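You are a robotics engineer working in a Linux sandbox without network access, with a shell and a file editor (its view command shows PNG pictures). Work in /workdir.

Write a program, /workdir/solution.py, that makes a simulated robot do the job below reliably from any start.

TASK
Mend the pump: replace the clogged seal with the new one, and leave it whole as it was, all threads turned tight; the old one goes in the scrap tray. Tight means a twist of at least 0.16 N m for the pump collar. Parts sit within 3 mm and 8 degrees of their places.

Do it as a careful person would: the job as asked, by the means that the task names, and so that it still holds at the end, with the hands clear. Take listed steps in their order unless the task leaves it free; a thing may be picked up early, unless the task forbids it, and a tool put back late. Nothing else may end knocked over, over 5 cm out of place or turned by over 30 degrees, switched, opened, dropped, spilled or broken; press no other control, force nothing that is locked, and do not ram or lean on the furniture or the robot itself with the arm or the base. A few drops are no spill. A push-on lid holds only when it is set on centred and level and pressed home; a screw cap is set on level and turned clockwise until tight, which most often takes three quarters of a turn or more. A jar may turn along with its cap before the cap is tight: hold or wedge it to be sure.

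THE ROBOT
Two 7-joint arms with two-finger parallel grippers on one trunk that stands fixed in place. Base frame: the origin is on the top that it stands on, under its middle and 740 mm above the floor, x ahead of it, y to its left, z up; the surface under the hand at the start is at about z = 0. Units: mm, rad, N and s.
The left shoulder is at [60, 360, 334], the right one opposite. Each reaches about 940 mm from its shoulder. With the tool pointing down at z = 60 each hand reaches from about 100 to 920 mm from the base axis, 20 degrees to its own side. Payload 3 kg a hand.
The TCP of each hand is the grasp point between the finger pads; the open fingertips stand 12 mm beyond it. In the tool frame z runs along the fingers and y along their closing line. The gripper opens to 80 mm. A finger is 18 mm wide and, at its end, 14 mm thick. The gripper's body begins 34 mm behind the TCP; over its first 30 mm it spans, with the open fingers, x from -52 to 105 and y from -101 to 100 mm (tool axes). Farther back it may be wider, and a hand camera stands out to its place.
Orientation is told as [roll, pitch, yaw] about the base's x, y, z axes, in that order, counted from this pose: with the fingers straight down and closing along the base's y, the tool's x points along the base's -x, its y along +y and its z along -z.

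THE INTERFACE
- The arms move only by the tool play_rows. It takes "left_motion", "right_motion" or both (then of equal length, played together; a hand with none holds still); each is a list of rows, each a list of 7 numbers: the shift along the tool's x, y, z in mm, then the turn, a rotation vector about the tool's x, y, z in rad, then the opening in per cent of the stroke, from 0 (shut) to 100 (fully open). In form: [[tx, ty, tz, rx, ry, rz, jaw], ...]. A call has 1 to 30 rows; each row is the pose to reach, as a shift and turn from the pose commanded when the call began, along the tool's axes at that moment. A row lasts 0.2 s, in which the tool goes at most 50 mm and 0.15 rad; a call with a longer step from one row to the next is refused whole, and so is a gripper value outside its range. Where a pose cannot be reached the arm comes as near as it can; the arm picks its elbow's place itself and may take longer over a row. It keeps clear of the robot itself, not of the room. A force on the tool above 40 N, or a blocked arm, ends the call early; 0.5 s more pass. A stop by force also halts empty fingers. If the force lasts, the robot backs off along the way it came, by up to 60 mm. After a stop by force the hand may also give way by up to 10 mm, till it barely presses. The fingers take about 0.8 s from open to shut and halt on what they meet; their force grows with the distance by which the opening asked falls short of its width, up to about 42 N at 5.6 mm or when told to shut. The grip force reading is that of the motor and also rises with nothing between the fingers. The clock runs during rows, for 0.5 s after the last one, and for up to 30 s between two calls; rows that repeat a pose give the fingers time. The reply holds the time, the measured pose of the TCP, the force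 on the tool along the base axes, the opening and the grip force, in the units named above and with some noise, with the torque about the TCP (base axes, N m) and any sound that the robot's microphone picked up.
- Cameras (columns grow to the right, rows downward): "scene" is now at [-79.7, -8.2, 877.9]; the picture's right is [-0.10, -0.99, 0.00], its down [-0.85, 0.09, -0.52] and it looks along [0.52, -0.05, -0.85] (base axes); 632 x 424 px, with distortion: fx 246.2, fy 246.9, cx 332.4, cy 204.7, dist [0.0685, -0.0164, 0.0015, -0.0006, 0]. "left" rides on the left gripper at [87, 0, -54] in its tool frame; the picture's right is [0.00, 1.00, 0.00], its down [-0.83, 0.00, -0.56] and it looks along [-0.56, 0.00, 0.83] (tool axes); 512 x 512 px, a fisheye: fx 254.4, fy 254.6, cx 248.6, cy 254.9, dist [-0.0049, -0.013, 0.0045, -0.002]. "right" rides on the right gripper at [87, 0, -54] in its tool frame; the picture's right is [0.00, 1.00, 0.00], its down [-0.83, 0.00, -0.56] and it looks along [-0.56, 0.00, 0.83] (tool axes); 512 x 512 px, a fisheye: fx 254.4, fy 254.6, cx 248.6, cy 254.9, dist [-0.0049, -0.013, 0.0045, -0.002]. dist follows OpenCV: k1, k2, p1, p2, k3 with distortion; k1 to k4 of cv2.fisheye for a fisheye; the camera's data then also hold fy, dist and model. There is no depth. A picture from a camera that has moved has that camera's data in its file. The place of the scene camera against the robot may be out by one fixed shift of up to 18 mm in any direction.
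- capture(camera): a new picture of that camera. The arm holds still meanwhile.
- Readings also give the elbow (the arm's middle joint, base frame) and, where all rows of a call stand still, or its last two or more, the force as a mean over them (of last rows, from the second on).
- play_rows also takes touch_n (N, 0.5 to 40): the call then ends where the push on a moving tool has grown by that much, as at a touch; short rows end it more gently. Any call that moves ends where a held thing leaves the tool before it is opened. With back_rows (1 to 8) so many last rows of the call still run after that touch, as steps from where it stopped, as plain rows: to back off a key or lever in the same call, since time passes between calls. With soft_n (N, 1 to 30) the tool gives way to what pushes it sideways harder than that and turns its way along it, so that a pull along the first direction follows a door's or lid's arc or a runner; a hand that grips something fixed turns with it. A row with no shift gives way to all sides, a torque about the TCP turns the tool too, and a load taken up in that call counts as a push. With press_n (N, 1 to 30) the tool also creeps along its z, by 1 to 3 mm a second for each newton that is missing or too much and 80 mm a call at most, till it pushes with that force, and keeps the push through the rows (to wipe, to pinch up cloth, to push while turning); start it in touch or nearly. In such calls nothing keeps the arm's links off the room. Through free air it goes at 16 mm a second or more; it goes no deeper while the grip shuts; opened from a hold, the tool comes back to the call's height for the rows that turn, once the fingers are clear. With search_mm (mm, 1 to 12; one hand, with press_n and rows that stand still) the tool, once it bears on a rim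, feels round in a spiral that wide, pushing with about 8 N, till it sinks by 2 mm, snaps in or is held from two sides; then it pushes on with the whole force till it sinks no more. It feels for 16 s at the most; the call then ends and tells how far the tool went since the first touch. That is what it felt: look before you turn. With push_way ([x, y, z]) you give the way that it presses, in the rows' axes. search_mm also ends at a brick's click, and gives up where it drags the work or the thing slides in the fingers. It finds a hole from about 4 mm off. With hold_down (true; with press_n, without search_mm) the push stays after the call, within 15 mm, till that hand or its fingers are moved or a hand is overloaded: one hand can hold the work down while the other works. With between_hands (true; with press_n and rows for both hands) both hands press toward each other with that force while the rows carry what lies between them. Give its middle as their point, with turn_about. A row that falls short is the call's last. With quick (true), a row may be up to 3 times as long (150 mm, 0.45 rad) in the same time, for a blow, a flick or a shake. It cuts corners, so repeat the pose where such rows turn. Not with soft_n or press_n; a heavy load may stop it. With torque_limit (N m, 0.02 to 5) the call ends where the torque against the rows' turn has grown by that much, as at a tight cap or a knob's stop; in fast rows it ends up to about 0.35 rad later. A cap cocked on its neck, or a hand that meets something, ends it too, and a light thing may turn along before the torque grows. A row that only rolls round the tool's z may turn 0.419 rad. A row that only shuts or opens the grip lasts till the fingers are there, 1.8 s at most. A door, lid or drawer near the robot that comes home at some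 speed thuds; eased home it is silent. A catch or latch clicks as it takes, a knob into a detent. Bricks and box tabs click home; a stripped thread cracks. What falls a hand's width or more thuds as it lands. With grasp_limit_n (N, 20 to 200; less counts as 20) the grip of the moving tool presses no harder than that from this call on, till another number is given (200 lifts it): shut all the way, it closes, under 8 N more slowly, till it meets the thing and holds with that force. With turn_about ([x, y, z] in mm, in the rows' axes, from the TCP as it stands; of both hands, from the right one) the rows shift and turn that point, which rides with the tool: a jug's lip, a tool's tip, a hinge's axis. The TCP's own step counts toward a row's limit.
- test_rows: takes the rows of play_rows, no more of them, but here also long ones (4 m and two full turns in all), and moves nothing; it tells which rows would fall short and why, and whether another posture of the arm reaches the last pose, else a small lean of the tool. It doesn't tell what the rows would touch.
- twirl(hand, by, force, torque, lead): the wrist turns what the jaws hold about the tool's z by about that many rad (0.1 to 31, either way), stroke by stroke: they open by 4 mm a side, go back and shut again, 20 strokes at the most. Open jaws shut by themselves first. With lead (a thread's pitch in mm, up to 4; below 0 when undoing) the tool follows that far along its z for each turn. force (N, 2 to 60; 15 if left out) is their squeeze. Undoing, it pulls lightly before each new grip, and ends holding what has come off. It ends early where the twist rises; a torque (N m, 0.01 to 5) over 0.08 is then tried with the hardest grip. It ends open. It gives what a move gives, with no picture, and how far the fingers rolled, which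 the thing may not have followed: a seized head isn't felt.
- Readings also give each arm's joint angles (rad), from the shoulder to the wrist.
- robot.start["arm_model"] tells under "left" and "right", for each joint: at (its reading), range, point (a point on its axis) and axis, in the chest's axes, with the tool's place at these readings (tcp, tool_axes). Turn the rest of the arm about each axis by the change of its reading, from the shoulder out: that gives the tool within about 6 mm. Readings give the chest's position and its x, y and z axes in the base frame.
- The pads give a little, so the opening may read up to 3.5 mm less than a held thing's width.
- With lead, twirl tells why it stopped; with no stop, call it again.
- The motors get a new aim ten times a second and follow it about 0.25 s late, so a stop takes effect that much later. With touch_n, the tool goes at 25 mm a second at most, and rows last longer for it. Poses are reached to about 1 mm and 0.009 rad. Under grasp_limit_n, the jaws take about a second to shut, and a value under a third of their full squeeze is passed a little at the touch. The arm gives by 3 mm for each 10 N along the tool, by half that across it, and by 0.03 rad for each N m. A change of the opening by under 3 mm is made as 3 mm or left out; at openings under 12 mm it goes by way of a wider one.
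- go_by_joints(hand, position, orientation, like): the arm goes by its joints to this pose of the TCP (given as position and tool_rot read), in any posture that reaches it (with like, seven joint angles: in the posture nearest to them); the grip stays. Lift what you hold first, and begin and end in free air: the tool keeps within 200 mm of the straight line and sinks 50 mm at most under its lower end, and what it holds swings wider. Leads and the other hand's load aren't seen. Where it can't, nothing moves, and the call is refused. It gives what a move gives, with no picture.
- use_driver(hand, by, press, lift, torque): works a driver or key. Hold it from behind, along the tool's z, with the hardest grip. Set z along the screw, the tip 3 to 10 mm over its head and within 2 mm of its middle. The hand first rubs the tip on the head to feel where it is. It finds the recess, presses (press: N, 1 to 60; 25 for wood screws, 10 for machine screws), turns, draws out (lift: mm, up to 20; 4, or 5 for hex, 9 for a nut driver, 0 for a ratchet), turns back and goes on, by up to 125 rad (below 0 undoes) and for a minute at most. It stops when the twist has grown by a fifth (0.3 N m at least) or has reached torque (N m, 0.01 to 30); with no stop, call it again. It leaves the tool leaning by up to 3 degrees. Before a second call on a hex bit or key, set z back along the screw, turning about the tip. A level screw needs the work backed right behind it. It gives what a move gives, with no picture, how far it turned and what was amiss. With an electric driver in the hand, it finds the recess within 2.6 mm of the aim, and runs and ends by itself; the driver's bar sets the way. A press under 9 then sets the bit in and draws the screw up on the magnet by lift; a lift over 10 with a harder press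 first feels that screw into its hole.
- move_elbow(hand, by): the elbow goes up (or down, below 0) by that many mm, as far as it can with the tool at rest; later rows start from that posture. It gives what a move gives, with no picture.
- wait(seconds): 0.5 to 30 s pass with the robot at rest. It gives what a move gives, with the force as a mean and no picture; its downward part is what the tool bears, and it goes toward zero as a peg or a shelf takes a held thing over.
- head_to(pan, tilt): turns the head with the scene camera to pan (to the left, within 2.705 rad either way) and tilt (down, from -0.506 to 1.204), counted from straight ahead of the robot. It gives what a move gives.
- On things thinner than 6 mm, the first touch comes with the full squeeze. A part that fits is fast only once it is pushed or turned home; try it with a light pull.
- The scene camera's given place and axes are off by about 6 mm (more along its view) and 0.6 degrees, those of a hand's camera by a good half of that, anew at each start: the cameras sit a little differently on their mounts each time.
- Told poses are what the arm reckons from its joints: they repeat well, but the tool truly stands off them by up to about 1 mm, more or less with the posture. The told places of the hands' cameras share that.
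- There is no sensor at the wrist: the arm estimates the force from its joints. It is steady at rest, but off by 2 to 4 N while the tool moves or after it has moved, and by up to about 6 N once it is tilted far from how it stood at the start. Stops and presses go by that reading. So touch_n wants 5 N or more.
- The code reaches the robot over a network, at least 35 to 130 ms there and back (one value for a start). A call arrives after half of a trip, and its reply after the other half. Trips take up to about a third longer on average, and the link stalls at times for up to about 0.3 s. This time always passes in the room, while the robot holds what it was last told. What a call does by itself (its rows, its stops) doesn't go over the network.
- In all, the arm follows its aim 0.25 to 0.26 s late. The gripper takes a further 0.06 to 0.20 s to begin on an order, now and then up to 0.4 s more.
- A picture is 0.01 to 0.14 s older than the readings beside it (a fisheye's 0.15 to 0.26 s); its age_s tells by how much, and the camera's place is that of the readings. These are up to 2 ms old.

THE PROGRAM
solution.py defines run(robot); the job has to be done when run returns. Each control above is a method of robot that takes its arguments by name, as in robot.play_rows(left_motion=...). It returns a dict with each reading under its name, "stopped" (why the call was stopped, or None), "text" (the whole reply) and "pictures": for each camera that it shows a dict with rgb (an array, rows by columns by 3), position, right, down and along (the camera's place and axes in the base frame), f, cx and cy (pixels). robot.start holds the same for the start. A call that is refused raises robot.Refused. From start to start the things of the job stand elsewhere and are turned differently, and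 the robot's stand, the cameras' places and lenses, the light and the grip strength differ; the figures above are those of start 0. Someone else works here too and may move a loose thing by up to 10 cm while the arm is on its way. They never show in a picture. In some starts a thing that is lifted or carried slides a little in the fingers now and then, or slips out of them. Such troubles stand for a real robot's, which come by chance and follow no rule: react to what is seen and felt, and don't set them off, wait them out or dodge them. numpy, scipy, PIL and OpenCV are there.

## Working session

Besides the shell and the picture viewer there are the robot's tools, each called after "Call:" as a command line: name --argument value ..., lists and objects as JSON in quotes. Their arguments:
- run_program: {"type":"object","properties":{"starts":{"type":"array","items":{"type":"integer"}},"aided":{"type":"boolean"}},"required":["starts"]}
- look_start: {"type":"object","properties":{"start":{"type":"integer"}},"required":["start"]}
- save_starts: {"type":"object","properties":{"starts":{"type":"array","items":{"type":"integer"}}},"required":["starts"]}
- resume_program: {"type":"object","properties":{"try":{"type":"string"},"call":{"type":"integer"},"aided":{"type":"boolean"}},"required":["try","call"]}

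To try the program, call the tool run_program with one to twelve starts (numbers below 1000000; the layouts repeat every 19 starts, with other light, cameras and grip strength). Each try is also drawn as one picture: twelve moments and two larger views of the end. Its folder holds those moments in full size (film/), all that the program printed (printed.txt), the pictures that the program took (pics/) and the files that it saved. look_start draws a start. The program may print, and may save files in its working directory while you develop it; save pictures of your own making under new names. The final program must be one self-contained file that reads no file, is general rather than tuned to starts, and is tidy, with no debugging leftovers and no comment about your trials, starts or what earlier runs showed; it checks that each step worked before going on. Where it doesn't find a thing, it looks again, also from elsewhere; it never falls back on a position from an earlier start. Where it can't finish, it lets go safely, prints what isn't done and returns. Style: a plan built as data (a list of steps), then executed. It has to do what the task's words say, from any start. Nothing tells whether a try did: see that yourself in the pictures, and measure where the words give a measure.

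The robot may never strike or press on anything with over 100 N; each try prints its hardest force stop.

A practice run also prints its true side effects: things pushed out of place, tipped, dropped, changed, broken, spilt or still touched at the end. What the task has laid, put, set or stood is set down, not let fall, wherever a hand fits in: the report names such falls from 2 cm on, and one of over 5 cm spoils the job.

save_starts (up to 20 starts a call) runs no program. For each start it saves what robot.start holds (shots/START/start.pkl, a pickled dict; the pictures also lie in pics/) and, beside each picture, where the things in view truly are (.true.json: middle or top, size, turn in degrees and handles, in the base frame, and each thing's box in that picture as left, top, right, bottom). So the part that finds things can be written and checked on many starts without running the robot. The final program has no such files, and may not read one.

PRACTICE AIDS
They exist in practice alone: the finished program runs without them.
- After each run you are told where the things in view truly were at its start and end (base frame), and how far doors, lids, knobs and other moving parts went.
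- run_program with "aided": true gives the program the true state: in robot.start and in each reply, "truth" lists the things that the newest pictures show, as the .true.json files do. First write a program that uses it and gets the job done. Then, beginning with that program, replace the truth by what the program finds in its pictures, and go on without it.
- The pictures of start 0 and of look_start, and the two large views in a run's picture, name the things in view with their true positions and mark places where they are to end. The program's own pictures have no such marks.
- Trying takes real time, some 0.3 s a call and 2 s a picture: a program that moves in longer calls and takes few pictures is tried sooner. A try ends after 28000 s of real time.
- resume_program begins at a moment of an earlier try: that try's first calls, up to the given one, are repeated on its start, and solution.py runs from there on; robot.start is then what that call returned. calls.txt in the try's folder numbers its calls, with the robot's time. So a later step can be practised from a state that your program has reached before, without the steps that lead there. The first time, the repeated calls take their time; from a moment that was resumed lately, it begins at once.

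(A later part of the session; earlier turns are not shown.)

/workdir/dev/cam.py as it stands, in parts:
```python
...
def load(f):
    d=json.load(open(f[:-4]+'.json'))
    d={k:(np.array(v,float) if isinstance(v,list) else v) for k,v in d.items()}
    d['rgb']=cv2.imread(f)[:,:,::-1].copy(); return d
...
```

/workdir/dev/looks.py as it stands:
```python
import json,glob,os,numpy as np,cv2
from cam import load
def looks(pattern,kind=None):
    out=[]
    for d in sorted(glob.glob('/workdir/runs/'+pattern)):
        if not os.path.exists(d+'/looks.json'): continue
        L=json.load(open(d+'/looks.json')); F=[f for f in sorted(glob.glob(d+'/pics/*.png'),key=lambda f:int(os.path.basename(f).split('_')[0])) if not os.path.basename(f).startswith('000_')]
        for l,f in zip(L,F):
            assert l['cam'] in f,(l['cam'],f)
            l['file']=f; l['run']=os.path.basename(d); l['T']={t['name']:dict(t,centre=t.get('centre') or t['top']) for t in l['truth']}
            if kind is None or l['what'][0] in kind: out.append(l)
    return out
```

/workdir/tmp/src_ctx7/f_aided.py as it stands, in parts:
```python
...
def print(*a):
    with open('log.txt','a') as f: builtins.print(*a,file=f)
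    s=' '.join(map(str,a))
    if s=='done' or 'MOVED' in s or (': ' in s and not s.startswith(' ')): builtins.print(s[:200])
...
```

```bash
cd /workdir; cat src/g_job.py
```

```text
# ------------------------------------------------------------------ the job

PROBES = ((0, 0), (2, 0), (-2, 0), (0, 2), (0, -2))    # tried in turn where a part misses the plunger
BEATS = combinations((0, 150, 300, 450), about(0, 450, 150), [0]).T    # places from which the whole table is seen
SOCKET_SPARE = 1.5       # a head that rests higher than this stands on the plunger's tip, beside its socket
TWIST = 0.45             # N m; well over what counts as tight, as the reading is rough


class Job:
    """The skills that the plan is made of. Each can be begun again after trouble."""

    def __init__(self, robot):
        self.room = Room({"unseen": Thing((LEAFLET_HEIGHT + 15) * UP), "panel": Thing(np.array([490.0, 0, 0]))})
        self.planner = Planner(robot.start, self.room)
        self.body = Body(robot, self.planner)
        self.eyes = Eyes(self.body, self.room)
        self.things, self.hold = self.room.things, None
        self.lost = {"jug"}    # the things whose places are a guess

    # looking round

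    def survey(self):
        body = self.body
        for hand in HANDS:
            body.rise_to(hand, 400, pace=35)
        body.rest(*sorted(HANDS, key=lambda hand: -abs(body.pose(hand)[0][1])))
        for hand in HANDS:
            self.eyes.calibrate(hand)
        self.eyes.survey()
        del self.things["unseen"]
        jug = self.things["jug"]
        self.things["plunger"] = Thing(jug.place, None)    # its yaw will be the way that the spout pointed
        for name in ("old seal", "collar", "spring", "head"):
            self.things[name] = Thing(jug.place + PARTS[name].seat * UP, jug.yaw + math.pi)

    def find_pump(self):
        """Look at the pump from close by, and put right what the scene camera made of all places."""
        self.search("jug")
        self.eyes.correct(self.things["jug"].place - self.eyes.afar["jug"].place)
        self.things["panel"] = Thing(self.things["jug"].place + [PANEL_BEHIND, 0, 0])

    def glance(self):
        moved = self.eyes.glance()
        if moved:
            raise Trouble(f"the {moved[0]} has been moved")

    def see(self, hand, name):
        """Look at a thing with a hand's camera and enter where it is; tell whether it shows."""
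        view = self.eyes.close_view(hand, self.hold)
        if name == "jug" or self.things[name].site == "pump":
            return self.see_pump(view)
        found = self.eyes.tray(view) if name == "tray" else self.eyes.part(view, name)
        if found:
            self.things[name] = found
            self.lost.discard(name)
        return bool(found)

    def see_pump(self, view):
        axis = self.eyes.pump(view, 30 if "jug" in self.lost else 5)
        if axis is None:
            return False
        self.lost.discard("jug")
        for name, thing in self.things.items():
            if name in ("jug", "plunger") or thing.site == "pump":
                thing.place = axis + thing.place[2] * UP
                if name == "head":
                    thing.yaw = sight(view, name, thing, 0)[0].yaw
        return True

    def look_at(self, name, side):
        """Look from one of four sides at the place where a thing is thought to be; tell whether it shows."""
        body = self.body
        place = self.things[name].place * [1, 1, 0] + PLUNGER_TOP * UP * (name == "jug")
        stations = self.planner.lookouts(place, {hand: body.balls(hand) for hand in HANDS})
        if not stations:
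            return False
        station = stations[side % len(stations)]
        body.rest(other(station.hand))
        body.approach(station)
        return self.see(station.hand, name)

    def search(self, name):
        """Look for a thing from all sides; a part may have rolled away, so it is then sought all over the table."""
        for side in range(4):
            self.eyes.glance()
            if self.look_at(name, side):
                return
        last = self.things[name]
        for place in sorted(BEATS if name in PARTS else (), key=partial(math.dist, last.place)):
            self.things[name] = Thing(self.room.floor(place))
            if self.look_at(name, self.planner.random.integers(2)):
                return
        self.things[name] = last
        raise Trouble(f"the {name} is nowhere to be seen")

    def confirm(self, hand, name):
        """See a thing from where the hand is; only the pump, which is bolted down, may be hidden."""
        if not self.see(hand, name) and self.things[name].site != "pump":
            self.lost.add(name)
            raise Trouble(f"the {name} is not where it was")

    # holding

    def come_over(self, station, name):
        """Bring the open fingers round a part, by sight; the station moves with what is seen."""
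        body, hand = self.body, station.hand
        body.rest(other(hand))
        self.glance()
        body.jaws(hand, PARTS[name].opening)
        body.approach(station)
        self.close_in(station, name)

    def close_in(self, station, name):
        body, hand = self.body, station.hand
        for _ in range(3):
            before = replace(self.things[name])
            self.confirm(hand, name)
            thing = self.things[name]
            shift, turn = thing.place - before.place, abs(wrap(thing.yaw - before.yaw)) * bool(PARTS[name].spout or thing.lying)
            if np.linalg.norm(shift) > 15 or turn > (25 if thing.lying else 15) * DEG or thing.lying != before.lying:
                raise Trouble(f"the {name} has been moved")
            station.point = station.point + shift
            body.approach(station)
            if np.linalg.norm(shift) < 4:
                break
        if body.lower(hand, station.point[2]) > station.point[2] + 2.5:
            raise Trouble(f"the fingers met something over the {name}")

    def close_on(self, hand, name):
        part, body = PARTS[name], self.body
        body.jaws(hand, 0, grasp_limit_n=part.squeeze)
        width = body.width(hand)
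        if not -4 < width - 2 * part.radius < 3:
            body.jaws(hand, part.opening)
            if width < 12:
                self.eyes.mirages.append(self.things[name].place)
                self.things[name] = Thing(self.room.floor(self.things[name].place))
                self.lost.add(name)
            raise Trouble(f"the fingers closed to {width:.0f} mm on the {name}")

    def take_up(self, hand, name):
        """From here on the part counts as being in the hand."""
        self.hold = Hold.of(name, self.things.pop(name), hand, *self.body.pose(hand))
        self.body.load[hand] = self.hold.balls()
        self.eyes.afar.pop(name, None)
        self.lost.discard(name)

    def held_thing(self):
        return self.hold.thing(*self.body.pose(self.hold.hand))

    def let_go(self):
        """Open the fingers; from here on the part counts as resting on what is under it."""
        hold, part, thing, axis = self.hold, PARTS[self.hold.name], self.held_thing(), self.things["jug"].place
        on_plunger = math.dist(thing.place[:2], axis[:2]) < 8
        thing.place = axis + (part.seat + part.proud) * UP if on_plunger else self.room.floor(thing.place)
        self.things[hold.name] = thing
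        self.hold, self.body.load[hold.hand] = None, np.empty((0, 4))
        self.body.jaws(hold.hand, part.opening - 4)

    def slipped(self):
        return self.body.width(self.hold.hand) < 2 * PARTS[self.hold.name].radius - 5

    def check_hold(self):
        hold = self.hold
        if hold and self.slipped():
            self.lost.add(hold.name)
            self.let_go()
            raise Trouble(f"the {hold.name} slipped out of the fingers")

    def lift_out(self):
        """Lift the held part clear of the plunger or the table."""
        thing = self.held_thing()
        rise = max(CLEAR - thing.place[2], 10) if thing.site == "pump" else HOVER - 5
        self.body.slide(self.hold.hand, rise * UP, pace=6)
        self.check_hold()

    # taking and putting

    def bring(self, name, goal):
        """Bring a part to the table, the tray or the pump, if need be with a new grasp on the way."""
        for _ in range(4):
            if self.hold is None:
                if name in self.lost and self.things[name].site != "pump":
                    self.search(name)
                if name not in self.lost and self.things[name].site == goal:
                    return
                self.pick(name, goal)
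            self.put(goal)
        raise Trouble(f"the {name} does not get to the {goal}")

    def pick(self, name, goal):
        """Take a part in a grasp from which it can go to its goal, or else to a better place on the table."""
        postures = {hand: self.body.joints(hand) for hand in HANDS}
        grasp = self.planner.transfer(name, goal, postures) or self.planner.transfer(name, "table", postures)
        if grasp is None:
            self.lost.add(name)
            raise Trouble(f"no hand gets at the {name}")
        self.come_over(grasp, name)
        self.close_on(grasp.hand, name)
        self.take_up(grasp.hand, name)
        self.lift_out()

    def carry(self, goal):
        """Take the held part over its goal, or else over a place on the table; return the station, and which it is."""
        hold, body = self.hold, self.body
        self.check_hold()
        if goal in self.lost:
            self.search(goal)
        body.rest(other(hold.hand))
        self.eyes.glance()
        for goal in (goal, goal, "table"):
            station = self.planner.set_down(hold, goal, body.joints(hold.hand))
            if station:
                body.approach(station)
                self.check_hold()
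                return station, goal
        raise Trouble(f"there is no place for the {hold.name}")

    def put(self, goal):
        body, hand, name = self.body, self.hold.hand, self.hold.name
        station, goal = self.carry(goal)
        if goal != "pump":
            self.set_down(station, goal)
        elif not self.fit(station):
            self.put("table")
            return
        self.let_go()
        if goal == "pump" and name == "head":
            self.things[name].place[2] = PARTS[name].seat
        body.rise_to(hand, max(station.point[2] + HOVER, (CLEAR + 12) * (goal == "pump")))
        if goal != "tray":
            self.confirm(hand, name)

    def set_down(self, station, goal):
        """Lower the held part until the table or the tray bears it."""
        if goal == "tray":
            before = self.things["tray"].place
            self.confirm(station.hand, "tray")
            shift = self.things["tray"].place - before
            if np.linalg.norm(shift) > 15:
                raise Trouble("the tray has been moved")
            station.point = station.point + shift
            self.body.approach(station)
        reached = self.body.lower(station.hand, station.point[2], overrun=6)
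        self.check_hold()
        if reached > station.point[2] + PARTS[self.hold.name].overlap + 2:
            raise Trouble(f"something is in the way of the {self.hold.name}")

    def fit(self, station):
        """Thread the held part over the plunger, down to where it rests; tell whether it got there."""
        body, hand, part = self.body, station.hand, PARTS[self.hold.name]
        start, rests = PLUNGER_TOP + 12, part.seat + part.proud
        body.slide(hand, (start - self.held_thing().place[2]) * UP)
        self.see(hand, "jug")
        point = self.things["jug"].place - station.axes @ self.hold.place
        for probe in PROBES:
            body.approach(station, point + about_z(heading(station.axes)) @ [*probe, start])
            reached = body.lower(hand, point[2] + rests, overrun=3) - point[2]
            self.check_hold()
            if reached < rests + (SOCKET_SPARE if part.spout else part.overlap):
                if not part.spout or self.press_home(hand):
                    return True
                break
            body.rise_to(hand, point[2] + start, pace=6)
        self.lift_out()
        return False

    def press_home(self, hand):
        """Press the head down; tell whether it snapped on."""
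        body = self.body
        body.heard = ""
        for _ in range(12):
            body.slide(hand, -2 * UP, pace=1, stay=2)
            if "snap" in body.heard or body.lift_force(hand) > 33:
                break
        body.slide(hand, 0.3 * max(body.lift_force(hand) - 3, 0) * UP, pace=2, stay=1)
        return "snap" in body.heard

    # the head and the collar

    def pull_head(self):
        """One hand pulls the head off the plunger, while the other holds the jug down."""
        if self.hold or "head" in self.lost:
            return
        body, pair = self.body, self.planner.pulls()
        if pair is None:
            raise Trouble("the hands find no room to pull the head off")
        puller, holder = pair
        hand, helper, jug = puller.hand, holder.hand, self.things["jug"].place
        body.rest(helper, hand)
        self.glance()
        body.jaws(helper, 0)
        body.approach(holder)
        body.jaws(hand, PARTS["head"].opening)
        body.approach(puller)
        self.close_in(puller, "head")
        self.close_on(hand, "head")
        if self.things["plunger"].yaw is None:
            self.things["plunger"].yaw = self.things["head"].yaw
        self.take_up(hand, "head")
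        off = False
        try:
            body.slide(hand, PLUNGER_PLAY * UP, pace=3, touch_n=7)
            shoulder = holder.point + self.things["jug"].place - jug
            body.slide(helper, shoulder + 14 * UP - body.pose(helper)[0], pace=8, touch_n=8)
            body.lower(helper, shoulder[2] - 3, overrun=12)
            off = any(self.tug(hand, helper, push) for push in (22, 30) if not self.slipped())
            if off:
                body.slide(hand, 8 * UP, pace=3, touch_n=7)
            body.slide(helper, 20 * UP, pace=6)
            body.slide(helper, 20 * UP - 40 * holder.axes[:, 2])
        finally:
            if not off:
                if not self.slipped():
                    body.lower(hand, puller.point[2])
                self.let_go()
                self.things["head"].place[2] = PARTS["head"].seat
        if not off:
            raise Trouble("the head does not come off")

    def tug(self, hand, helper, push):
        """Pull upward, no harder than the jug is held down; tell whether the head popped off."""
        body = self.body
        body.play(helper, np.zeros((8, 3)), press_n=push, hold_down=True, push_way=(-body.pose(helper)[1][2]).tolist())
        body.heard = ""
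        for _ in range(10):
            body.slide(hand, 2.5 * UP, pace=1.25, stay=2)
            if "pop" in body.heard or body.lift_force(hand) < -push - 5 or self.slipped():
                break
        return "pop" in body.heard

    def over_collar(self):
        """Bring the fingers round the collar, where a hand can turn it far; return that station."""
        stations = [station for station in map(self.planner.strokes, HANDS) if station and station.sweep > 0.6]
        if not stations:
            raise Trouble("no hand can turn the collar")
        station = min(stations, key=lambda station: station.cost)
        station.point = self.things["collar"].place + PARTS["collar"].grip * UP
        self.come_over(station, "collar")
        return station

    def unscrew(self):
        """Turn the collar anticlockwise, stroke by stroke, until it follows a light pull."""
        if self.hold:
            return
        body, part, station = self.body, PARTS["collar"], self.over_collar()
        hand, collar, top = station.hand, self.things["collar"], part.seat + part.proud
        for _ in range(math.ceil(5 * math.tau / station.sweep)):
            self.close_on(hand, "collar")
            angle, _ = body.spin(hand, station.sweep, min(station.sweep * LEAD, top + 1 - collar.place[2]))
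            collar.place[2] = min(collar.place[2] + angle * LEAD, top + 1)
            if collar.place[2] > top - 1:
                height = body.pose(hand)[0][2]
                if body.slide(hand, 7 * UP, pace=1, stay=2, touch_n=6) and body.lift_force(hand) > -5:
                    collar.place[2] = body.pose(hand)[0][2] - part.grip
                    self.take_up(hand, "collar")
                    self.lift_out()
                    return
                body.slide(hand, (height - body.pose(hand)[0][2]) * UP, pace=2)
            body.jaws(hand, part.opening - 6)
            body.spin(hand, -angle, pace=0.4)
        raise Trouble("the collar does not come off")

    def tighten(self):
        """Turn the collar clockwise until it has stood the twist three times running, at the foot of its thread."""
        self.bring("collar", "pump")
        body, part, station = self.body, PARTS["collar"], self.over_collar()
        hand, collar, angle, stalls = station.hand, self.things["collar"], -station.sweep, 0
        body.slide(hand, -UP)
        for stroke in range(6 + math.ceil(4 * math.tau / station.sweep)):
            body.spin(hand, -angle, pace=0.4)
            self.close_on(hand, "collar")
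            if stroke == 0:
                body.slide(hand, -1.5 * UP)
            sweep, pace = (0.5, 0.02) if stalls else (station.sweep, 0.14)
            sink = np.clip(body.pose(hand)[0][2] - part.seat - part.grip + 1, 0, sweep * LEAD)
            angle, free = body.spin(hand, -sweep, -sink, pace, torque_limit=TWIST)
            collar.place[2] = max(collar.place[2] + angle * LEAD, part.seat)
            body.jaws(hand, part.opening - 6)
            stalls = 0 if free else stalls + 1
            if stalls == 3:
                break
        body.rise_to(hand, CLEAR + 16)
        if stalls < 3:
            raise Trouble("the collar does not get tight")
        if collar.place[2] > part.seat + 2:
            self.unscrew()
            self.put("table")
            raise Trouble("the collar jammed on its thread")
        collar.place[2] = part.seat

    # the end

    def check_spout(self):
        """The head may have turned in the fingers; if so, pull it off and press it on anew."""
        def askew():
            return abs(wrap(self.things["head"].yaw - self.things["plunger"].yaw)) > 4.5 * DEG

        self.bring("head", "pump")
        if askew():
            self.search("jug")
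        if askew():
            self.pull_head()
            raise Trouble("the spout did not point as before")

    def clear_hands(self):
        self.eyes.glance()
        self.body.rest(*HANDS)

    def back_off(self):
        """After trouble, open the fingers that carry nothing and go back up into free air."""
        with suppress(Trouble):
            self.check_hold()
        for hand in HANDS:
            with suppress(Trouble):
                carrying = self.hold and self.hold.hand == hand
                if not carrying and self.body.opening[hand] < self.body.width(hand) - 5:
                    self.body.jaws(hand, min(self.body.width(hand) + 12, 80))
                self.body.rise_to(hand, self.body.perch[hand], pace=6)

    def give_up(self):
        """Set down what is held, on the table or else on what is under it, and take the hands clear."""
        if self.hold:
            with suppress(Trouble):
                self.put("table")
        if self.hold:
            with suppress(Trouble):
                self.body.lower(self.hold.hand, PARTS[self.hold.name].grip)
            self.let_go()
        self.back_off()
        with suppress(Trouble):
            self.clear_hands()


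PLAN = [
    ("look over the table", Job.survey),
    ("find the pump", Job.find_pump),
    ("pull the head off", Job.pull_head),
    ("set the head aside", Job.bring, "head", "table"),
    ("set the spring aside", Job.bring, "spring", "table"),
    ("unscrew the collar", Job.unscrew),
    ("set the collar aside", Job.bring, "collar", "table"),
    ("put the clogged seal in the scrap tray", Job.bring, "old seal", "tray"),
    ("fit the new seal", Job.bring, "new seal", "pump"),
    ("set the collar on", Job.bring, "collar", "pump"),
    ("turn the collar tight", Job.tighten),
    ("put the spring back", Job.bring, "spring", "pump"),
    ("press the head on", Job.bring, "head", "pump"),
    ("check the spout", Job.check_spout),
    ("take the hands clear", Job.clear_hands),
]
ATTEMPTS = 6


def carry_out(job, title, skill, *arguments):
    """Do one step of the plan, beginning it anew after trouble; tell whether it got done."""
    for _ in range(ATTEMPTS):
        try:
            skill(job, *arguments)
            print(f"{title}: done")
            return True
        except (Trouble, job.body.robot.Refused) as trouble:
            print(f"{title}: {trouble}")
            job.back_off()
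    return False


def run(robot):
    job = Job(robot)
    for index, step in enumerate(PLAN):
        if not carry_out(job, *step):
            job.give_up()
            print("Not done:", "; ".join(title for title, *_ in PLAN[index:]))
            return
    print("The pump is mended.")
```

```bash
cd /workdir; cat src/f1_view.py
```

```text
# ------------------------------------------------------------------ pictures

class View:
    """A picture with its camera."""

    def __init__(self, picture):
        self.picture, self.position = picture, np.array(picture["position"], float)
        self.axes = np.array([picture[key] for key in ("right", "down", "along")], float)
        self.rgb, self.tints = np.asarray(picture["rgb"], np.float32), {}
        rows, columns = np.indices(self.rgb.shape[:2])
        off = np.hypot(columns - picture["cx"], rows - picture["cy"]) / picture["f"]
        self.shown = np.float32(off < (1.05 if picture["model"] == "fisheye" else np.inf))

    def project(self, points):
        lens, k = self.picture, self.picture["dist"]
        x, y, z = np.moveaxis(((points - self.position) @ self.axes.T).astype(np.float32), -1, 0)
        if lens["model"] == "fisheye":
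            off = np.hypot(x, y) + 1e-6
            angle = np.arctan2(off, z)
            square = np.minimum(angle * angle, 2)
            scale = angle / off * (1 + square * (k[0] + square * (k[1] + square * (k[2] + square * k[3]))))
            x, y = x * scale, y * scale
        else:
            x, y = x / np.maximum(z, 1), y / np.maximum(z, 1)
            square = np.minimum(x * x + y * y, 3)
            scale = 1 + square * (k[0] + square * (k[1] + square * k[4])) + 2 * (k[2] * y + k[3] * x)
            x, y = x * scale + k[3] * square, y * scale + k[2] * square
        return np.stack([lens["f"] * x + lens["cx"], lens["fy"] * y + lens["cy"]], -1)

    def hide(self, points):
        """Disregard the part of the picture that the points span."""
        cv2.fillConvexPoly(self.shown, cv2.convexHull(np.clip(self.project(points), -2000, 2000).astype(np.int32)), 0)

    def hide_balls(self, balls):
        balls = balls[(balls[:, :3] - self.position) @ self.axes[2] > balls[:, 3]]
        rays = unit(balls[:, :3] - self.position)
        across = unit(np.cross(rays, self.axes[0]))
        for ball, axes in zip(balls, np.stack([across, np.cross(rays, across), rays], 1)):
            self.hide(ball[:3] + ring(1.1 * ball[3], 0, 12) @ axes)

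    def tint(self, colour):
        """For each pixel, how surely it has that colour, or a fine grey grain, from 0 to 1."""
        if colour not in self.tints:
            self.tints[colour] = self.grain() if colour == "grain" else self.hue(*HUES[colour])
        return self.tints[colour]

    def grain(self):
        grey = self.rgb.mean(-1)
        grain = blurred(np.abs(cv2.Laplacian(blurred(grey, 0.9), -1)), 1.2)
        noise = np.median(grain[self.shown > 0])
        colour = np.minimum(2 * blurred(self.tint("red") + self.tint("blue"), 2), 1)
        return blurred(np.clip((grain - 1.3 * noise) / (noise + 0.004 * grey), 0, 1) * (1 - colour), 3)

    def hue(self, channel, low, high):
        rgb = blurred(self.rgb, 0.6)
        lit = rgb[rgb.sum(-1) > 120][::5]
        rgb = rgb / np.median(lit / lit.mean(1, keepdims=True), axis=0)
        excess = (rgb[..., channel] - np.delete(rgb, channel, -1).max(-1)) / (rgb.sum(-1) + 30)
        return np.clip((excess - low) / (high - low), 0, 1)

    @cached_property
    def edges(self):
        """For each pixel, how clear an edge it is on, as a vector at twice the angle of the edge's normal."""
        square = slopes(blurred(self.rgb, 0.9)) ** 2
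        power = np.abs(square).sum(-1) + 1e-3
        nearby, noise = blurred(power, 3), np.percentile(power[self.shown > 0], 30)
        clarity = np.maximum(power - 0.7 * nearby, 0) / (0.4 * power + 0.7 * nearby + 3 * noise + 1)
        edges = self.shown * clarity * square.sum(-1) / power
        return np.dstack([edges.real, edges.imag]).astype(np.float32)

    @cached_property
    def stripes(self):
        """For each pixel, how clearly fine stripes run there, as a vector like those of the edges."""
        grey = blurred(self.rgb.mean(-1), 0.7)
        square = slopes(grey - blurred(grey, 2.5)) ** 2
        sums = blurred(np.dstack([square.real, square.imag, np.abs(square)]), 1.8)
        noise = np.median(np.abs(square)[self.shown > 0])
        return (sums[..., :2] / (sums[..., 2:] + 4 * noise + 1) * self.shown[..., None]).astype(np.float32)

    def normals(self, lines):
        """The pixels of lines (points, each followed by its direction) and the normals there."""
        pixels = self.project(lines[..., :3])
        return pixels, unit(self.project(lines[..., :3] + lines[..., 3:]) - pixels + 1e-6)[..., ::-1] * [1, -1]

    def match(self, lines):
        """How well the lines lie on edges, as far as they show: about 1 at best."""
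        pixels, normals = self.normals(lines[None])
        return along(self.edges, pixels, normals).sum() / max(sample(self.shown, pixels).sum(), len(lines) / 2, 1)

    def slide(self, lines, reach):
        """The shift, within the reach along each axis, that brings the lines on the clearest edges."""
        shifts, normals = combinations(*(about(0, far, 1.2) for far in reach)).T, self.normals(lines)[1]
        return shifts[np.argmax(along(self.edges, self.project(lines[:, :3] + shifts[:, None]), normals).sum(1))]

    def settle(self, lines, pivot, spread):
        """The small shift and turn about the pivot that fit the lines to the edges; spread tells how far they may go."""
        numbers, nudges = np.zeros(6), np.vstack([np.zeros(6), 0.1 * np.eye(6)])
        for reach in (2, 2, 1.5, 1.5, 1.2, 1.2, 1.2, 1.2):
            moves, offsets = (numbers + nudges) * spread, reach * np.linspace(-2, 2, 17)
            pixels, normals = self.normals(carried(lines - np.r_[pivot, 0, 0, 0], pivot + moves[:, :3], turned(moves[:, 3:])))
            across = along(self.edges, pixels[0][:, None] + offsets[:, None] * normals[0][:, None], normals[0][:, None])
            votes = np.maximum(across, 0) ** 3 * np.exp(-0.5 * (offsets / reach) ** 2)
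            misses, weights = votes @ offsets / (votes.sum(1) + 1e-9), np.minimum(votes.max(1), 1)
            rates = ((pixels[1:] - pixels[0]) * normals[0]).sum(-1) / 0.1
            numbers += np.linalg.solve(rates * weights @ rates.T + np.eye(6), rates * weights @ misses - numbers)
        move = numbers * spread
        return move[:3], turned(move[3:])


HUES = {"red": (0, 0.1, 0.3), "green": (1, 0.015, 0.06), "blue": (2, 0.04, 0.14)}


def blurred(layer, width):
    return cv2.GaussianBlur(layer, (0, 0), width)


def slopes(layer):
    return cv2.Sobel(layer, -1, 1, 0, ksize=1) + 1j * cv2.Sobel(layer, -1, 0, 1, ksize=1)


def sample(layer, pixels):
    return cv2.remap(layer, np.float32(pixels), None, cv2.INTER_LINEAR)


def along(layer, pixels, normals):
    """How clearly the edges or stripes of a layer run along lines with these normals: from -1 to 1."""
    vectors, (x, y) = sample(layer, pixels), np.moveaxis(normals, -1, 0)
    return vectors[..., 0] * (x * x - y * y) + vectors[..., 1] * 2 * x * y


def climb(score, start, spread, rounds=9, size=120):
    """The numbers near start that score best, found by a cloud of trials that draws together; and their score."""
    random, middle, cover = np.random.default_rng(0), np.array(start, float), np.diag(np.square(spread))
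    for _ in range(rounds):
        trials = random.multivariate_normal(middle, cover, size)
        best = trials[np.argsort(-score(trials))[:size // 8]]
        middle, cover = best.mean(0), (best - middle).T @ (best - middle) / len(best)
    return middle, score(middle[None])[0]


def seek(score, values, peaks=3):
    """Try every combination of the values, then climb from the best few; return the best numbers and their score."""
    trials = combinations(*values).T
    steps = np.array([value[1] - value[0] if len(value) > 1 else 1e-6 for value in values])
    scores = np.concatenate([score(chunk) for chunk in np.array_split(trials, 1 + len(trials) // 2000)])
    found = []
    for _ in range(peaks):
        best = trials[np.argmax(scores)]
        found.append(climb(score, best, steps / 2))
        scores[(np.abs(trials - best) < 2.5 * steps).all(1)] = -np.inf
    return max(found, key=lambda peak: peak[1])


def about(middle, reach, step):
    count = round(reach / step)
    return middle + step * np.arange(-count, count + 1)


# ------------------------------------------------------------------ things as patterns of colour

@dataclass
class Pattern:
    """Points of a thing that have a colour, and points round about that do not."""
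    colour: str
    inside: np.ndarray
    outside: np.ndarray
    step: float          # how finely it has to be sought
    turn: float          # how far round it has to be sought

    def scorer(self, view):
        """Scores poses (x, y, yaw): 1 where it is seen whole, 0 where it is hidden and -1 where it is missing."""
        tint = view.tint(self.colour)
        layers = [(points, (layer * view.shown).astype(np.float32)) for points, layer in ((self.inside, 2 * tint - 1), (self.outside, -1.5 * tint))]

        def score(poses):
            turn, place = about_z(poses[:, 2]).swapaxes(1, 2), poses[:, None] * [1, 1, 0]
            return sum(sample(layer, view.project(points @ turn + place)).mean(1) for points, layer in layers)
        return score


def ring(radius, height, count):
    angles = np.arange(count) * math.tau / count
    return np.column_stack([radius * np.cos(angles), radius * np.sin(angles), np.full(count, height)])


def rim(half_x, half_y, height, count=32):
    """Points round a level rectangle."""
    points = ring(1, 0, count)
    return points / np.abs(points).max(1, keepdims=True) * [half_x, half_y, 0] + height * UP


def leaflet_pattern():
    """The green jugs that are printed on the leaflet."""
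    prints = [(155, 226, 33, 24), (-99, 54, 34, 34), (104, 43, 26, 18), (49, 216, 19, 13), (-52, 212, 15, 11),
              (-154, 215, 19, 13), (152, 126, 18, 13), (50, 124, 16, 11), (-52, 123, 14, 10)]
    inside = np.vstack([rim(0.6 * wide, 0.6 * high, 0, 8) + [y, up, 0] for y, up, wide, high in prints])
    outside = np.vstack([rim(wide + 15, high + 15, 0, 12) + [y, up, 0] for y, up, wide, high in prints])
    face = np.array([[0, 1, 0], [math.sin(LEAFLET_LEAN), 0, math.cos(LEAFLET_LEAN)], [0, 0, 0]])
    foot = np.array([-LEAFLET_DEPTH / 2, 0, 0])
    return Pattern("green", foot + inside @ face, foot + outside @ face, 14, 48 * DEG)


PATTERNS = {
    "leaflet": leaflet_pattern(),
    "jug": Pattern("green", rim(48, 48, 68), np.vstack([rim(62, 62, 68), rim(76, 76, 68)]), 10, 40 * DEG),
    "tray": Pattern("red", np.vstack([rim(50, 40, 22), rim(25, 20, 22, 8)]), rim(61, 51, 22), 12, 90 * DEG),
    "new seal": Pattern("blue", ring(10, 12, 12), ring(20, 12, 12), 5, 0),
    "spring": Pattern("grain", np.vstack([ring(5, 2, 6), ring(9.5, 7, 12), ring(9.5, 13, 12), ring(5, 18, 6)]), ring(26, 10, 24), 3, 0),
    "standing spring": Pattern("grain", np.vstack([ring(8.5, up, 12) for up in (2, 9, 16, 23)]), ring(24, 11, 24), 3, 0),
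}


def spot(view, name, middle, reach):
    """Seek a thing round a place by its pattern; return it with its score."""
    pattern = PATTERNS[name]
    xs, ys = (about(at, far, pattern.step) for at, far in zip(middle, np.broadcast_to(reach, 2)))
    (x, y, yaw), score = seek(pattern.scorer(view), (xs, ys, about(0, pattern.turn, 8 * DEG)))
    return Thing(np.array([x, y, 0.0]), yaw), score


def shows(view, name, thing):
    """The score of a thing's pattern just where the thing is thought to be."""
    return PATTERNS[name].scorer(view)(np.array([[*thing.place[:2], thing.yaw]]))[0]


# ------------------------------------------------------------------ things as outlines

def stroke(start, end, pitch=3.0):
    """A straight edge as lines: points along it, each followed by its direction."""
    way = np.subtract(end, start)
    count = math.ceil(np.linalg.norm(way) / pitch)
    return np.hstack([start + np.outer((np.arange(count) + 0.5) / count, way), np.tile(unit(way), (count, 1))])


def carried(lines, place, axes):
    """Lines given in a thing's own axes, for one pose of it or for several."""
    axes = axes.swapaxes(-1, -2)
    return np.concatenate([lines[:, :3] @ axes + place[..., None, :], lines[:, 3:] @ axes], -1)


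def outline(rings, eye, others=()):
    """The edges of upright cylinders that show from the eye, past one another and past the others."""
    lines, away, bearing = [], math.hypot(*eye[:2]), math.atan2(eye[1], eye[0])
    for radius, low, high in rings:
        around = ring(1, 0, int(3 * radius) + 6)
        lines += [np.hstack([radius * around + height * UP, np.cross(UP, around)]) for height in {low, high}]
        for side in (-1, 1) if high > low and away > radius else ():
            foot = about_z(bearing + side * math.acos(radius / away)) @ [radius, 0, 0]
            lines.append(stroke(foot + low * UP, foot + high * UP))
    lines = np.vstack(lines)
    for radius, low, high in (*rings, *others):
        points, way = lines[:, :3], eye - lines[:, :3]
        enter, leave = np.sort((np.array([[low + 0.1], [high - 0.1]]) - points[:, 2]) / way[:, 2], 0).clip(0, 1)
        nearest = np.clip(-(points * way)[:, :2].sum(1) / (way[:, :2] ** 2).sum(1), enter, leave)
        inside = np.linalg.norm((points + nearest[:, None] * way)[:, :2], axis=1) < radius - 0.1
        lines = lines[~(inside & (leave > enter) & (high > low))]
    return lines


def spout_outline(part, eye):
    """The edges of the head's spout that show from the eye."""
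    across, up = math.copysign(4.9, eye[1]), 15.1 + math.copysign(3.6, eye[2] - 15)
    faces = [[(-4.9, up), (4.9, up)]] * int(abs(eye[2] - 15) > 20) + [[(across, 11.5), (across, 18.7)]] * int(abs(eye[1]) > 25)
    return np.vstack([stroke((part.radius + 4, *edge), (part.spout - 2, *edge), 2) for edge in set(sum(faces, []))]
                     + [stroke((part.spout, *a), (part.spout, *b), 2) for a, b in faces] + [np.empty((0, 6))])


def part_outline(view, part, thing, body=True, spout=True):
    axes = thing.axes
    foot = part.foot(thing.place, axes)
    eye = (view.position - foot) @ axes
    lines = ([outline(part.rings, eye)] if body else []) + ([spout_outline(part, eye)] if spout and part.spout else [])
    return carried(np.vstack(lines), foot, axes)


def pad_outline(opening):
    """The edges of the finger pads as a hand's camera sees them, in the tool's axes."""
    corners = np.array([(8.6, 0.3, 9.1), (8.6, 9.7, 9.3), (8.6, 9.9, -5.2),
                        (-9.4, 8.9, -5.8), (-9.4, 0.6, -5.7), (-9.4, 0.5, -1.2)])
    lines = np.vstack([stroke(a, b, 1.3) for a, b in zip(corners, corners[1:])]) + [0, opening / 2, 0, 0, 0, 0]
    return np.vstack([lines, lines * [1, -1, 1, 1, -1, 1]])


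def sight(view, name, thing, reach):
    """Seek a part by its outline, turned any way only if the reach is long."""
    part, sweep = PARTS[name], math.pi if reach > 15 else 0.25

    def slid(yaw):
        lines = part_outline(view, part, replace(thing, yaw=yaw), spout=thing.on_side)
        shift = view.slide(lines, (reach, reach, 0))
        return view.match(lines + np.r_[shift, 0, 0, 0]), Thing(thing.place + shift, yaw, thing.lie)

    found = max(map(slid, about(thing.yaw, sweep * thing.on_side, (8 if part.spout else 12) * DEG)), key=itemgetter(0))[1]
    if part.spout:
        found = max((replace(found, yaw=yaw) for yaw in about(found.yaw, 0.08 if thing.on_side else sweep, 1.5 * DEG)),
                    key=lambda trial: view.match(part_outline(view, part, trial, body=False)))
    spread = (2, 2, 0, 0, 0, 0.05 * bool(part.spout or thing.on_side))
    shift, turn = view.settle(part_outline(view, part, found), found.place, spread)
    return Thing(found.place + shift, found.yaw + heading(turn), found.lie)


def recognise(view, name, thing, reach, lies):
    """Seek a part in each of the lies; return the one that accounts for the most edges, with its score."""
    sights = [sight(view, name, replace(thing, lie=lie), reach) for lie in lies]
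    outlines = [part_outline(view, PARTS[name], found) for found in sights]
    best = np.argmax([view.match(lines) * len(lines) ** 0.75 for lines in outlines])
    return sights[best], view.match(outlines[best])


def coiling(view, spring):
    """How well the stripes in the picture run along the coils of the spring."""
    part, axes = PARTS["spring"], spring.axes
    foot = part.foot(spring.place, axes)
    coils = [(part.radius - 0.7, height, height) for height in np.arange(1, part.height, 2)]
    lines = outline(coils, (view.position - foot) @ axes, [(part.radius - 0.9, 0, part.height)])
    return along(view.stripes, *view.normals(carried(lines, foot, axes)[None])).mean()


def sight_spring(view, thing, reach):
    """Seek the spring by its grain, and tell by its coils how it stands or lies; return it with its score."""
    found, score = spot(view, "spring", thing.place, reach)
    if score < 0.4:
        return found, 0.0
    standing = spot(view, "standing spring", found.place, 9)[0]
    lying = max((Thing(found.place, yaw, ON_SIDE) for yaw in about(thing.yaw, math.pi / 2, 5 * DEG)), key=partial(coiling, view))
    found = standing if coiling(view, standing) > 0.78 * coiling(view, lying) else lying
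    return found, (score + coiling(view, found)) / 2


def pump_outline(view, axis, heights):
    """The edges of the barrel and of the parts that are in the pump, with their undersides at the given heights."""
    solid, spring = list(BARREL), []
    for name, height in heights.items():
        (spring if name == "spring" else solid).extend(np.add(PARTS[name].rings, (0, height, height)).tolist())
    return carried(outline(solid, view.position - axis, spring), axis, np.eye(3))
```

```bash
cd /workdir; cat src/z_dev.py src/z_drop.py src/z_res.py; cat dev/ev3.py tmp/fell.py tmp/i7.py dev/sum.sh tmp/sub.py
```

```text
# ---- development log
import json,builtins,time,traceback
NAMES={'head':'pump head','spring':'pump spring','collar':'pump collar','old seal':'clogged seal','new seal':'new seal','tray':'scrap tray','jug':'green paint jug','leaflet':'pump leaflet'}
np.set_printoptions(suppress=True,precision=1,linewidth=200)
G={'log':[]}
def print(*a):
    s=' '.join(map(str,a)); t=G['job'].body.now['time_s'] if 'job' in G else 0
    with open('log.txt','a') as f: builtins.print('%4.0f'%t,s,file=f)
    if not s.startswith(' ') and not s.endswith(': done'): builtins.print('%4.0f'%t,s[:200])
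def wrapm(cls,name):
    def deco(f):
        old=getattr(cls,name); setattr(cls,name,lambda self,*a,**k:f(old,self,*a,**k))
    return deco
@wrapm(Job,'__init__')
def _(old,self,robot): old(self,robot); G['job']=self
@wrapm(Body,'call')
def _(old,self,control,**a):
    try: r=old(self,control,**a)
    except self.robot.Refused as e: print('   REFUSED',control,a.get('hand'),np.round(a.get('position',0)),e); raise
    for l in r['text'].split('\n'):
        if not l.startswith(('left_','right_','chest','head pan','time_s','left joints','right joints')) and 'as much as was asked' not in l and 'stops so far' not in l and control!='capture': print('   |',control,l[:200])
    if control=='capture':
        j=G['job']; h=j.hold
        G['log'].append(dict(cam=a['camera'],what=['any'],things={n:[*t.place,t.yaw,bool(t.lying)] for n,t in j.things.items()},hold=h and [h.name,h.hand,h.place.tolist(),h.axes.tolist()],mounts={k:[x.tolist() for x in m] for k,m in j.eyes.mounts.items()},truth=r.get('truth') or [],now={k:v for k,v in self.now.items() if k.startswith(('left_','right_','time'))}))
        json.dump(G['log'],open('looks.json','w'))
    return r
def truth(name):
    T={t['name']:t for t in G['log'][-1]['truth']}; t=T.get(NAMES[name]) or (name=='jug' and (T.get('pump barrel') or T.get('pump plunger') or T.get('pump collar')))
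    if not t: return None
    c=t.get('centre') or t['top']; p=np.array([*c[:2],t.get('foot_top_z',[0])[0]*(name!='jug')]); yaw=(t['yaw']-90)*DEG
    if name=='head': p[:2]-=17.5*np.array([math.cos(yaw),math.sin(yaw)])
    return Thing(p,yaw),t.get('tilt')
def err(name,thing):
    t=truth(name)
    return '' if not t else 'err %s%s%s'%(thing.place-t[0].place,' yaw %.1f'%(wrap(thing.yaw-t[0].yaw)/DEG) if name=='head' else '',' TILT %s'%t[1] if t[1] else '')+(' LYING %.0f'%(((thing.yaw-t[0].yaw)/DEG+90)%180-90) if thing.lying else '')
@wrapm(Job,'see')
def _(old,self,hand,name):
    G['sc']=[]; before=replace(self.things[name]); r=old(self,hand,name); n='jug' if before.site=='pump' else name
    print('   see #%d'%len(G['log']),hand,name,r,self.things[n].place,'shift',self.things[name].place-before.place,err(n,self.things[n]),'yaw %.1f'%(self.things['head'].yaw/DEG) if 'head' in self.things and (name=='head' or n=='jug') else '',np.round(G['sc'][:1]+sorted(G['sc'][1:])[::-1][:3],2).tolist(),
          'held '+err(self.hold.name,self.held_thing()) if self.hold else '')
    return r
@wrapm(Eyes,'candidate')
def _(old,self,*a): r=old(self,*a); G['sc'].append(float(r[1])); return r
@wrapm(Eyes,'pump')
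def _(old,self,view,reach):
    r=old(self,view,reach); H={n:t.place[2] for n,t in self.room.things.items() if t.site=='pump'}
    G['sc'].append(float(view.match(pump_outline(view,self.room.things['jug'].place if r is None else r,H)))); return r
_spot=spot
def spot(view,name,middle,reach):
    r=_spot(view,name,middle,reach)
    if view.picture['model']!='fisheye': G.setdefault('gl',[]).append('%s %.2f'%(name,r[1]))
    elif name=='tray': G['sc'].append(float(r[1]))
    return r
@wrapm(Eyes,'glance')
def _(old,self):
    G['gl']=[]; r=old(self); print('   glance',*G['gl'],*[('MOVED',n,self.room.things[n].place,err(n,self.room.things[n])) for n in r]); return r
@wrapm(Eyes,'correct')
def _(old,self,shift): old(self,shift); print('   afar',G.get('gl'),shift,{n:t.place for n,t in self.afar.items()})
def angles(axes): return (Rotation.from_matrix(axes*[1,-1,-1]).as_euler('yxz')[[2,0,1]]/DEG).round()
@wrapm(Body,'approach')
def _(old,self,station,*a):
    if G.get('st') is not station: print('  station',station.hand,station.point,angles(station.axes))
    G['st']=station; return old(self,station,*a)
@wrapm(Body,'lower')
def _(old,self,hand,height,**k):
    r=old(self,hand,height,**k); print('   lower',hand,'to %.1f: %+.1f'%(height,r-height),self.now[hand+'_wrist_force']); return r
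@wrapm(Body,'spin')
def _(old,self,hand,angle,*a,**k):
    r=old(self,hand,angle,*a,**k)
    if self.opening[hand]==0: print('   spin %.2f of %.2f'%(r[0],angle),r[1],self.pose(hand)[0],self.now[hand+'_wrist_torque'],self.now[hand+'_wrist_force'],'z %.1f'%G['job'].things['collar'].place[2])
    return r
@wrapm(Job,'close_on')
def _(old,self,hand,name):
    old(self,hand,name)
    if name!='collar': print('   width %.1f'%self.body.width(hand))
@wrapm(Job,'press_home')
def _(old,self,hand): r=old(self,hand); print('   pressed',r,self.held_thing().place); return r
@wrapm(Job,'tug')
def _(old,self,*a): r=old(self,*a); print('   tug',a,r,self.held_thing().place); return r

RNG=np.random.default_rng(int(time.time()*1000)%100000)
def toss(job,name):
    b=job.body
    if not job.hold: job.pick(name,"table")
    h=job.hold.hand
    fp=job.planner.free_places
    job.planner.free_places=lambda n:(lambda p,c:(p,c+RNG.uniform(0,150,len(c))))(*fp(n))
    try: st,_=job.carry("table")
    finally: job.planner.free_places=fp
    b.rise_to(h,RNG.uniform(110,200))
    way=unit(np.r_[RNG.normal(size=2),0])
    b.slide(h,-15*way)
    b.opening[h]=80
    job.let_go_called=True
    hold=job.hold; thing=job.held_thing(); job.hold=None; b.load[h]=np.empty((0,4))
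    axes=b.pose(h)[1]
    rows=[[*(k*8*way@axes),0,0,0,0 if k<2 else 100] for k in range(1,6)]
    b.call('play_rows',**{h+'_motion':rows}); b.call('wait',seconds=3)
    job.things[name]=Thing(job.room.floor(thing.place),thing.yaw); job.lost.add(name)
def study(job,name):
    b=job.body; b.rest(*HANDS); b.picture('scene')
    t=[t for t in G['log'][-1]['truth'] if t['name']==NAMES[name]]
    print('FELL',name,job.things[name].place,t and {k:t[0].get(k) for k in ('centre','yaw','tilt','foot_top_z')})
    if not t: return
    job.things[name]=Thing(np.array([*t[0]['centre'][:2],0.])); job.lost.discard(name)
    sts=job.planner.lookouts(job.things[name].place,{h:b.balls(h) for h in HANDS})
    for st in sts[:2]:
        with suppress(Trouble):
            b.rest(other(st.hand)); b.approach(st); b.picture(st.hand)
def rest_look(job): job.body.rest(*HANDS); job.body.picture('scene')
P=PLAN
PLAN=P[:3]
for n in ("head","spring","collar","old seal","new seal"):
    if n=="collar": PLAN.append(P[5])
    PLAN+=[("toss "+n,toss,n),("study "+n,study,n)]

def restore(robot, TRY, N):
    """state of look N (1-based) of a try"""
    import pickle
    L=json.load(open('/workdir/runs/%s/looks.json'%TRY))[N-1]
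    print('start keys',[k for k in robot.start if not k.startswith(('left_','right_'))])
    if 'arm_model' not in robot.start:
        s=pickle.load(open('/workdir/shots/0/start.pkl','rb'))
        for k in ('arm_model','chest position'): robot.start.setdefault(k,s[k])
    job=Job(robot); job.things.clear(); job.lost=set()
    for n,t in L['things'].items(): job.things[n]=Thing(np.array(t[:3]),t[3],t[4])
    job.eyes.mounts={k:tuple(np.array(x) for x in m) for k,m in L['mounts'].items()}
    if L['hold']:
        n,h,p,a=L['hold']; job.hold=Hold(n,h,np.array(p),np.array(a),False); job.body.load[h]=job.hold.balls(); job.body.opening[h]=0
    return job
def tr(job,name,cam='scene'):
    r=job.body.call('capture',camera=cam)
    for t in r['truth']:
        if t['name']==NAMES[name]: return {k:v for k,v in t.items() if k not in ('name','box','size')}
exec(open('/workdir/dev/core.py').read()); exec(open('/workdir/src/f2_eyes.py').read())
np.set_printoptions(suppress=True,linewidth=200,precision=2)
import time
class FakeBody:
    def __init__(s,l): s.l=l
    def picture(s,c): return load(s.l['file'])
    def pose(s,h): return pose_of(s.l['now'],h)
    def width(s,h): return s.l['now'][h+'_gripper_width']
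def setup(l):
    room=Room({n:Thing(np.array(v[:3]),v[3],(ON_SIDE if v[4:5]==[True] else tuple(v[4]) if v[4:5] and v[4] else UPRIGHT)) for n,v in l['things'].items()}); e=Eyes(FakeBody(l),room)
    e.mounts={k:[np.array(x) for x in m] for k,m in l['mounts'].items()}
    from types import SimpleNamespace as NS; h=l["hold"] and NS(name=l["hold"][0],hand=l["hold"][1],place=np.array(l["hold"][2]),axes=np.array(l["hold"][3]))
    return e,e.close_view(l['cam'],h)
exec(open('/workdir/dev/ev3.py').read())
def fell(pat='033*'):
    """(name, truth, scene look, [hand looks])"""
    out=[]
    for d in sorted(glob.glob('/workdir/runs/'+pat)):
        L=looks(os.path.basename(d)); 
        ev=[l.split() for l in open(d+'/log.txt') if 'FELL' in l]
        for e in ev:
            t=float(e[0]); n=' '.join(e[2:4]) if e[3]=='seal' else e[2]
            i=min((k for k,l in enumerate(L) if l['cam']=='scene'),key=lambda k:abs(L[k]['now']['time_s']-t))
            hl=[]
            for l in L[i+1:i+3]:
                if l['cam']=='scene': break
                hl.append(l)
            out.append((n,L[i]['T'][NAMES[n]],L[i],hl,L[0]))
    return out
import os
exec(open('/workdir/tmp/fell.py').read())
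F=fell(); S=pickle.load(open('shots/0/start.pkl','rb')); rng=np.random.default_rng(0)
def scene(l,first):
    e,_=None,None
    room=Room({n:Thing(np.array(v[:3]),v[3]) for n,v in l['things'].items()}); b=FakeBody(l); e=Eyes(b,room)
    b.planner=Planner(S,room); b.joints=lambda h:np.array(l['now'][h+'_joint angles']); b.balls=lambda h:gripper_balls(b.width(h))
    e.first=View(load(first['file']))
    sh=[x for x in open('/workdir/runs/%s/log.txt'%l['run']) if 'afar' in x][1]
    e.scene_shift=np.array([float(x) for x in sh.split('] [')[1].split(']')[0].split()])
    return e
if __name__=='__main__':
  for n,t,s,hl,first in F:
    e=scene(s,first)
    for m in PARTS:
        if m!=n and m in e.room.things and e.room.things[m].site!='pump' and m!='new seal':
            tt=s['T'].get(NAMES[m])
    t0=time.time(); P=e.changes(n); c=np.array(t['centre'][:2])
    d=[round(math.dist(p[:2],c)) for p in P]
    print(s['run'][-3:],n,t['tilt'],d,'' if d and min(d)<22 else 'MISS', [p[:2].astype(int).tolist() for p,k in zip(P,d) if k>22])
#!/bin/bash
for d in /workdir/runs/$1*; do echo "== $(basename $d) $(tail -1 $d/log.txt | cut -c1-60)"; grep -v "The pump is mended" $d/printed.txt | cut -c1-170; grep -E "REFUSED|pressed False|Traceback|fell short|out of reach" $d/log.txt | cut -c1-170 | head -8; done
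def sub(f,pairs):
    s=open(f).read()
    for a,b in pairs:
        assert s.count(a)==1,(f,a,s.count(a)); s=s.replace(a,b)
    open(f,'w').write(s)
```

```bash
cd /workdir; export OMP_NUM_THREADS=1; cat dev/core.py | head -40; python3 - <<'E'
import json,glob
L=json.load(open(glob.glob('/workdir/runs/033*320*')[0]+'/looks.json'))
print([(l['cam'],round(l['now']['time_s'])) for l in L][:14])
E
grep afar runs/033*320*/log.txt | cut -c1-300
```

```text
import sys; sys.path.insert(0,'/workdir/dev')
for _f in ('a_head','b_arm','c_room','d_plan','e_body','f1_view'): exec(open('/workdir/src/%s.py'%_f).read())
from looks import looks
from cam import load
import glob,json,pickle
NAMES={'head':'pump head','spring':'pump spring','collar':'pump collar','old seal':'clogged seal','new seal':'new seal'}
def pose_of(now,h): return np.array(now[h+'_position'],float),Rotation.from_euler('xyz',now[h+'_tool_rot']).as_matrix()*[-1,1,-1]
def zoom(view,centre,half,scale,pts=None,gamma=0.6,col=(0,0,255)):
    u,v=centre; im=cv2.getRectSubPix(view.rgb,(2*half[0],2*half[1]),(float(u),float(v)))
    im=np.clip(255*(im/np.percentile(im,99.5))**gamma,0,255).astype(np.uint8)[:,:,::-1]
    im=cv2.resize(im,None,fx=scale,fy=scale,interpolation=cv2.INTER_CUBIC)
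    if pts is not None:
        for p in (pts.reshape(-1,2)-[u,v]+half)*scale-0.5-0*scale:
            if np.abs(p).max()<5000: cv2.circle(im,(int(round(p[0])),int(round(p[1]))),1,col,-1)
    return im
[('left', 13), ('right', 14), ('scene', 16), ('scene', 19), ('right', 30), ('scene', 50), ('right', 69), ('scene', 103), ('scene', 128), ('left', 135), ('left', 142), ('scene', 150), ('right', 159), ('scene', 170)]
  16    afar ['tray 0.97', 'new seal 0.89', 'jug 0.80', 'leaflet 0.45'] [0. 0. 0.] {'tray': array([ 141.4, -152.6,    0. ]), 'new seal': array([104.7, -33.5,   0. ]), 'jug': array([164.9, 145.6,   0. ]), 'leaflet': array([452.5,  76.1,   0. ])}
  30    afar ['leaflet 0.44', 'new seal 0.89', 'tray 0.97'] [4.9 4.1 0. ] {'tray': array([ 141.4, -152.6,    0. ]), 'new seal': array([104.7, -33.5,   0. ]), 'jug': array([164.9, 145.6,   0. ]), 'leaflet': array([452.5,  76.1,   0. ])}
```

```bash
cd /workdir; export OMP_NUM_THREADS=1; sed -i "s/out.append((n,L\[i\]\['T'\]\[NAMES\[n\]\],L\[i\],hl,L\[0\]))/out.append((n,L[i]['T'][NAMES[n]],L[i],hl,[l for l in L if l['cam']=='scene'][0]))/" tmp/fell.py; time python3 tmp/i7.py
```

```text
Traceback (most recent call last):
  File "/workdir/tmp/i7.py", line 17, in <module>
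    t0=time.time(); P=e.changes(n); c=np.array(t['centre'][:2])
                      ~~~~~~~~~^^^
  File "<string>", line 96, in changes
  File "<string>", line 122, in sample
cv2.error: OpenCV(4.12.0) /io/opencv/modules/imgproc/src/imgwarp.cpp:1713: error: (-215:Assertion failed) dst.cols < SHRT_MAX && dst.rows < SHRT_MAX && src.cols < SHRT_MAX && src.rows < SHRT_MAX in function 'remap'


real	0m0.560s
user	0m0.437s
sys	0m0.036s
```

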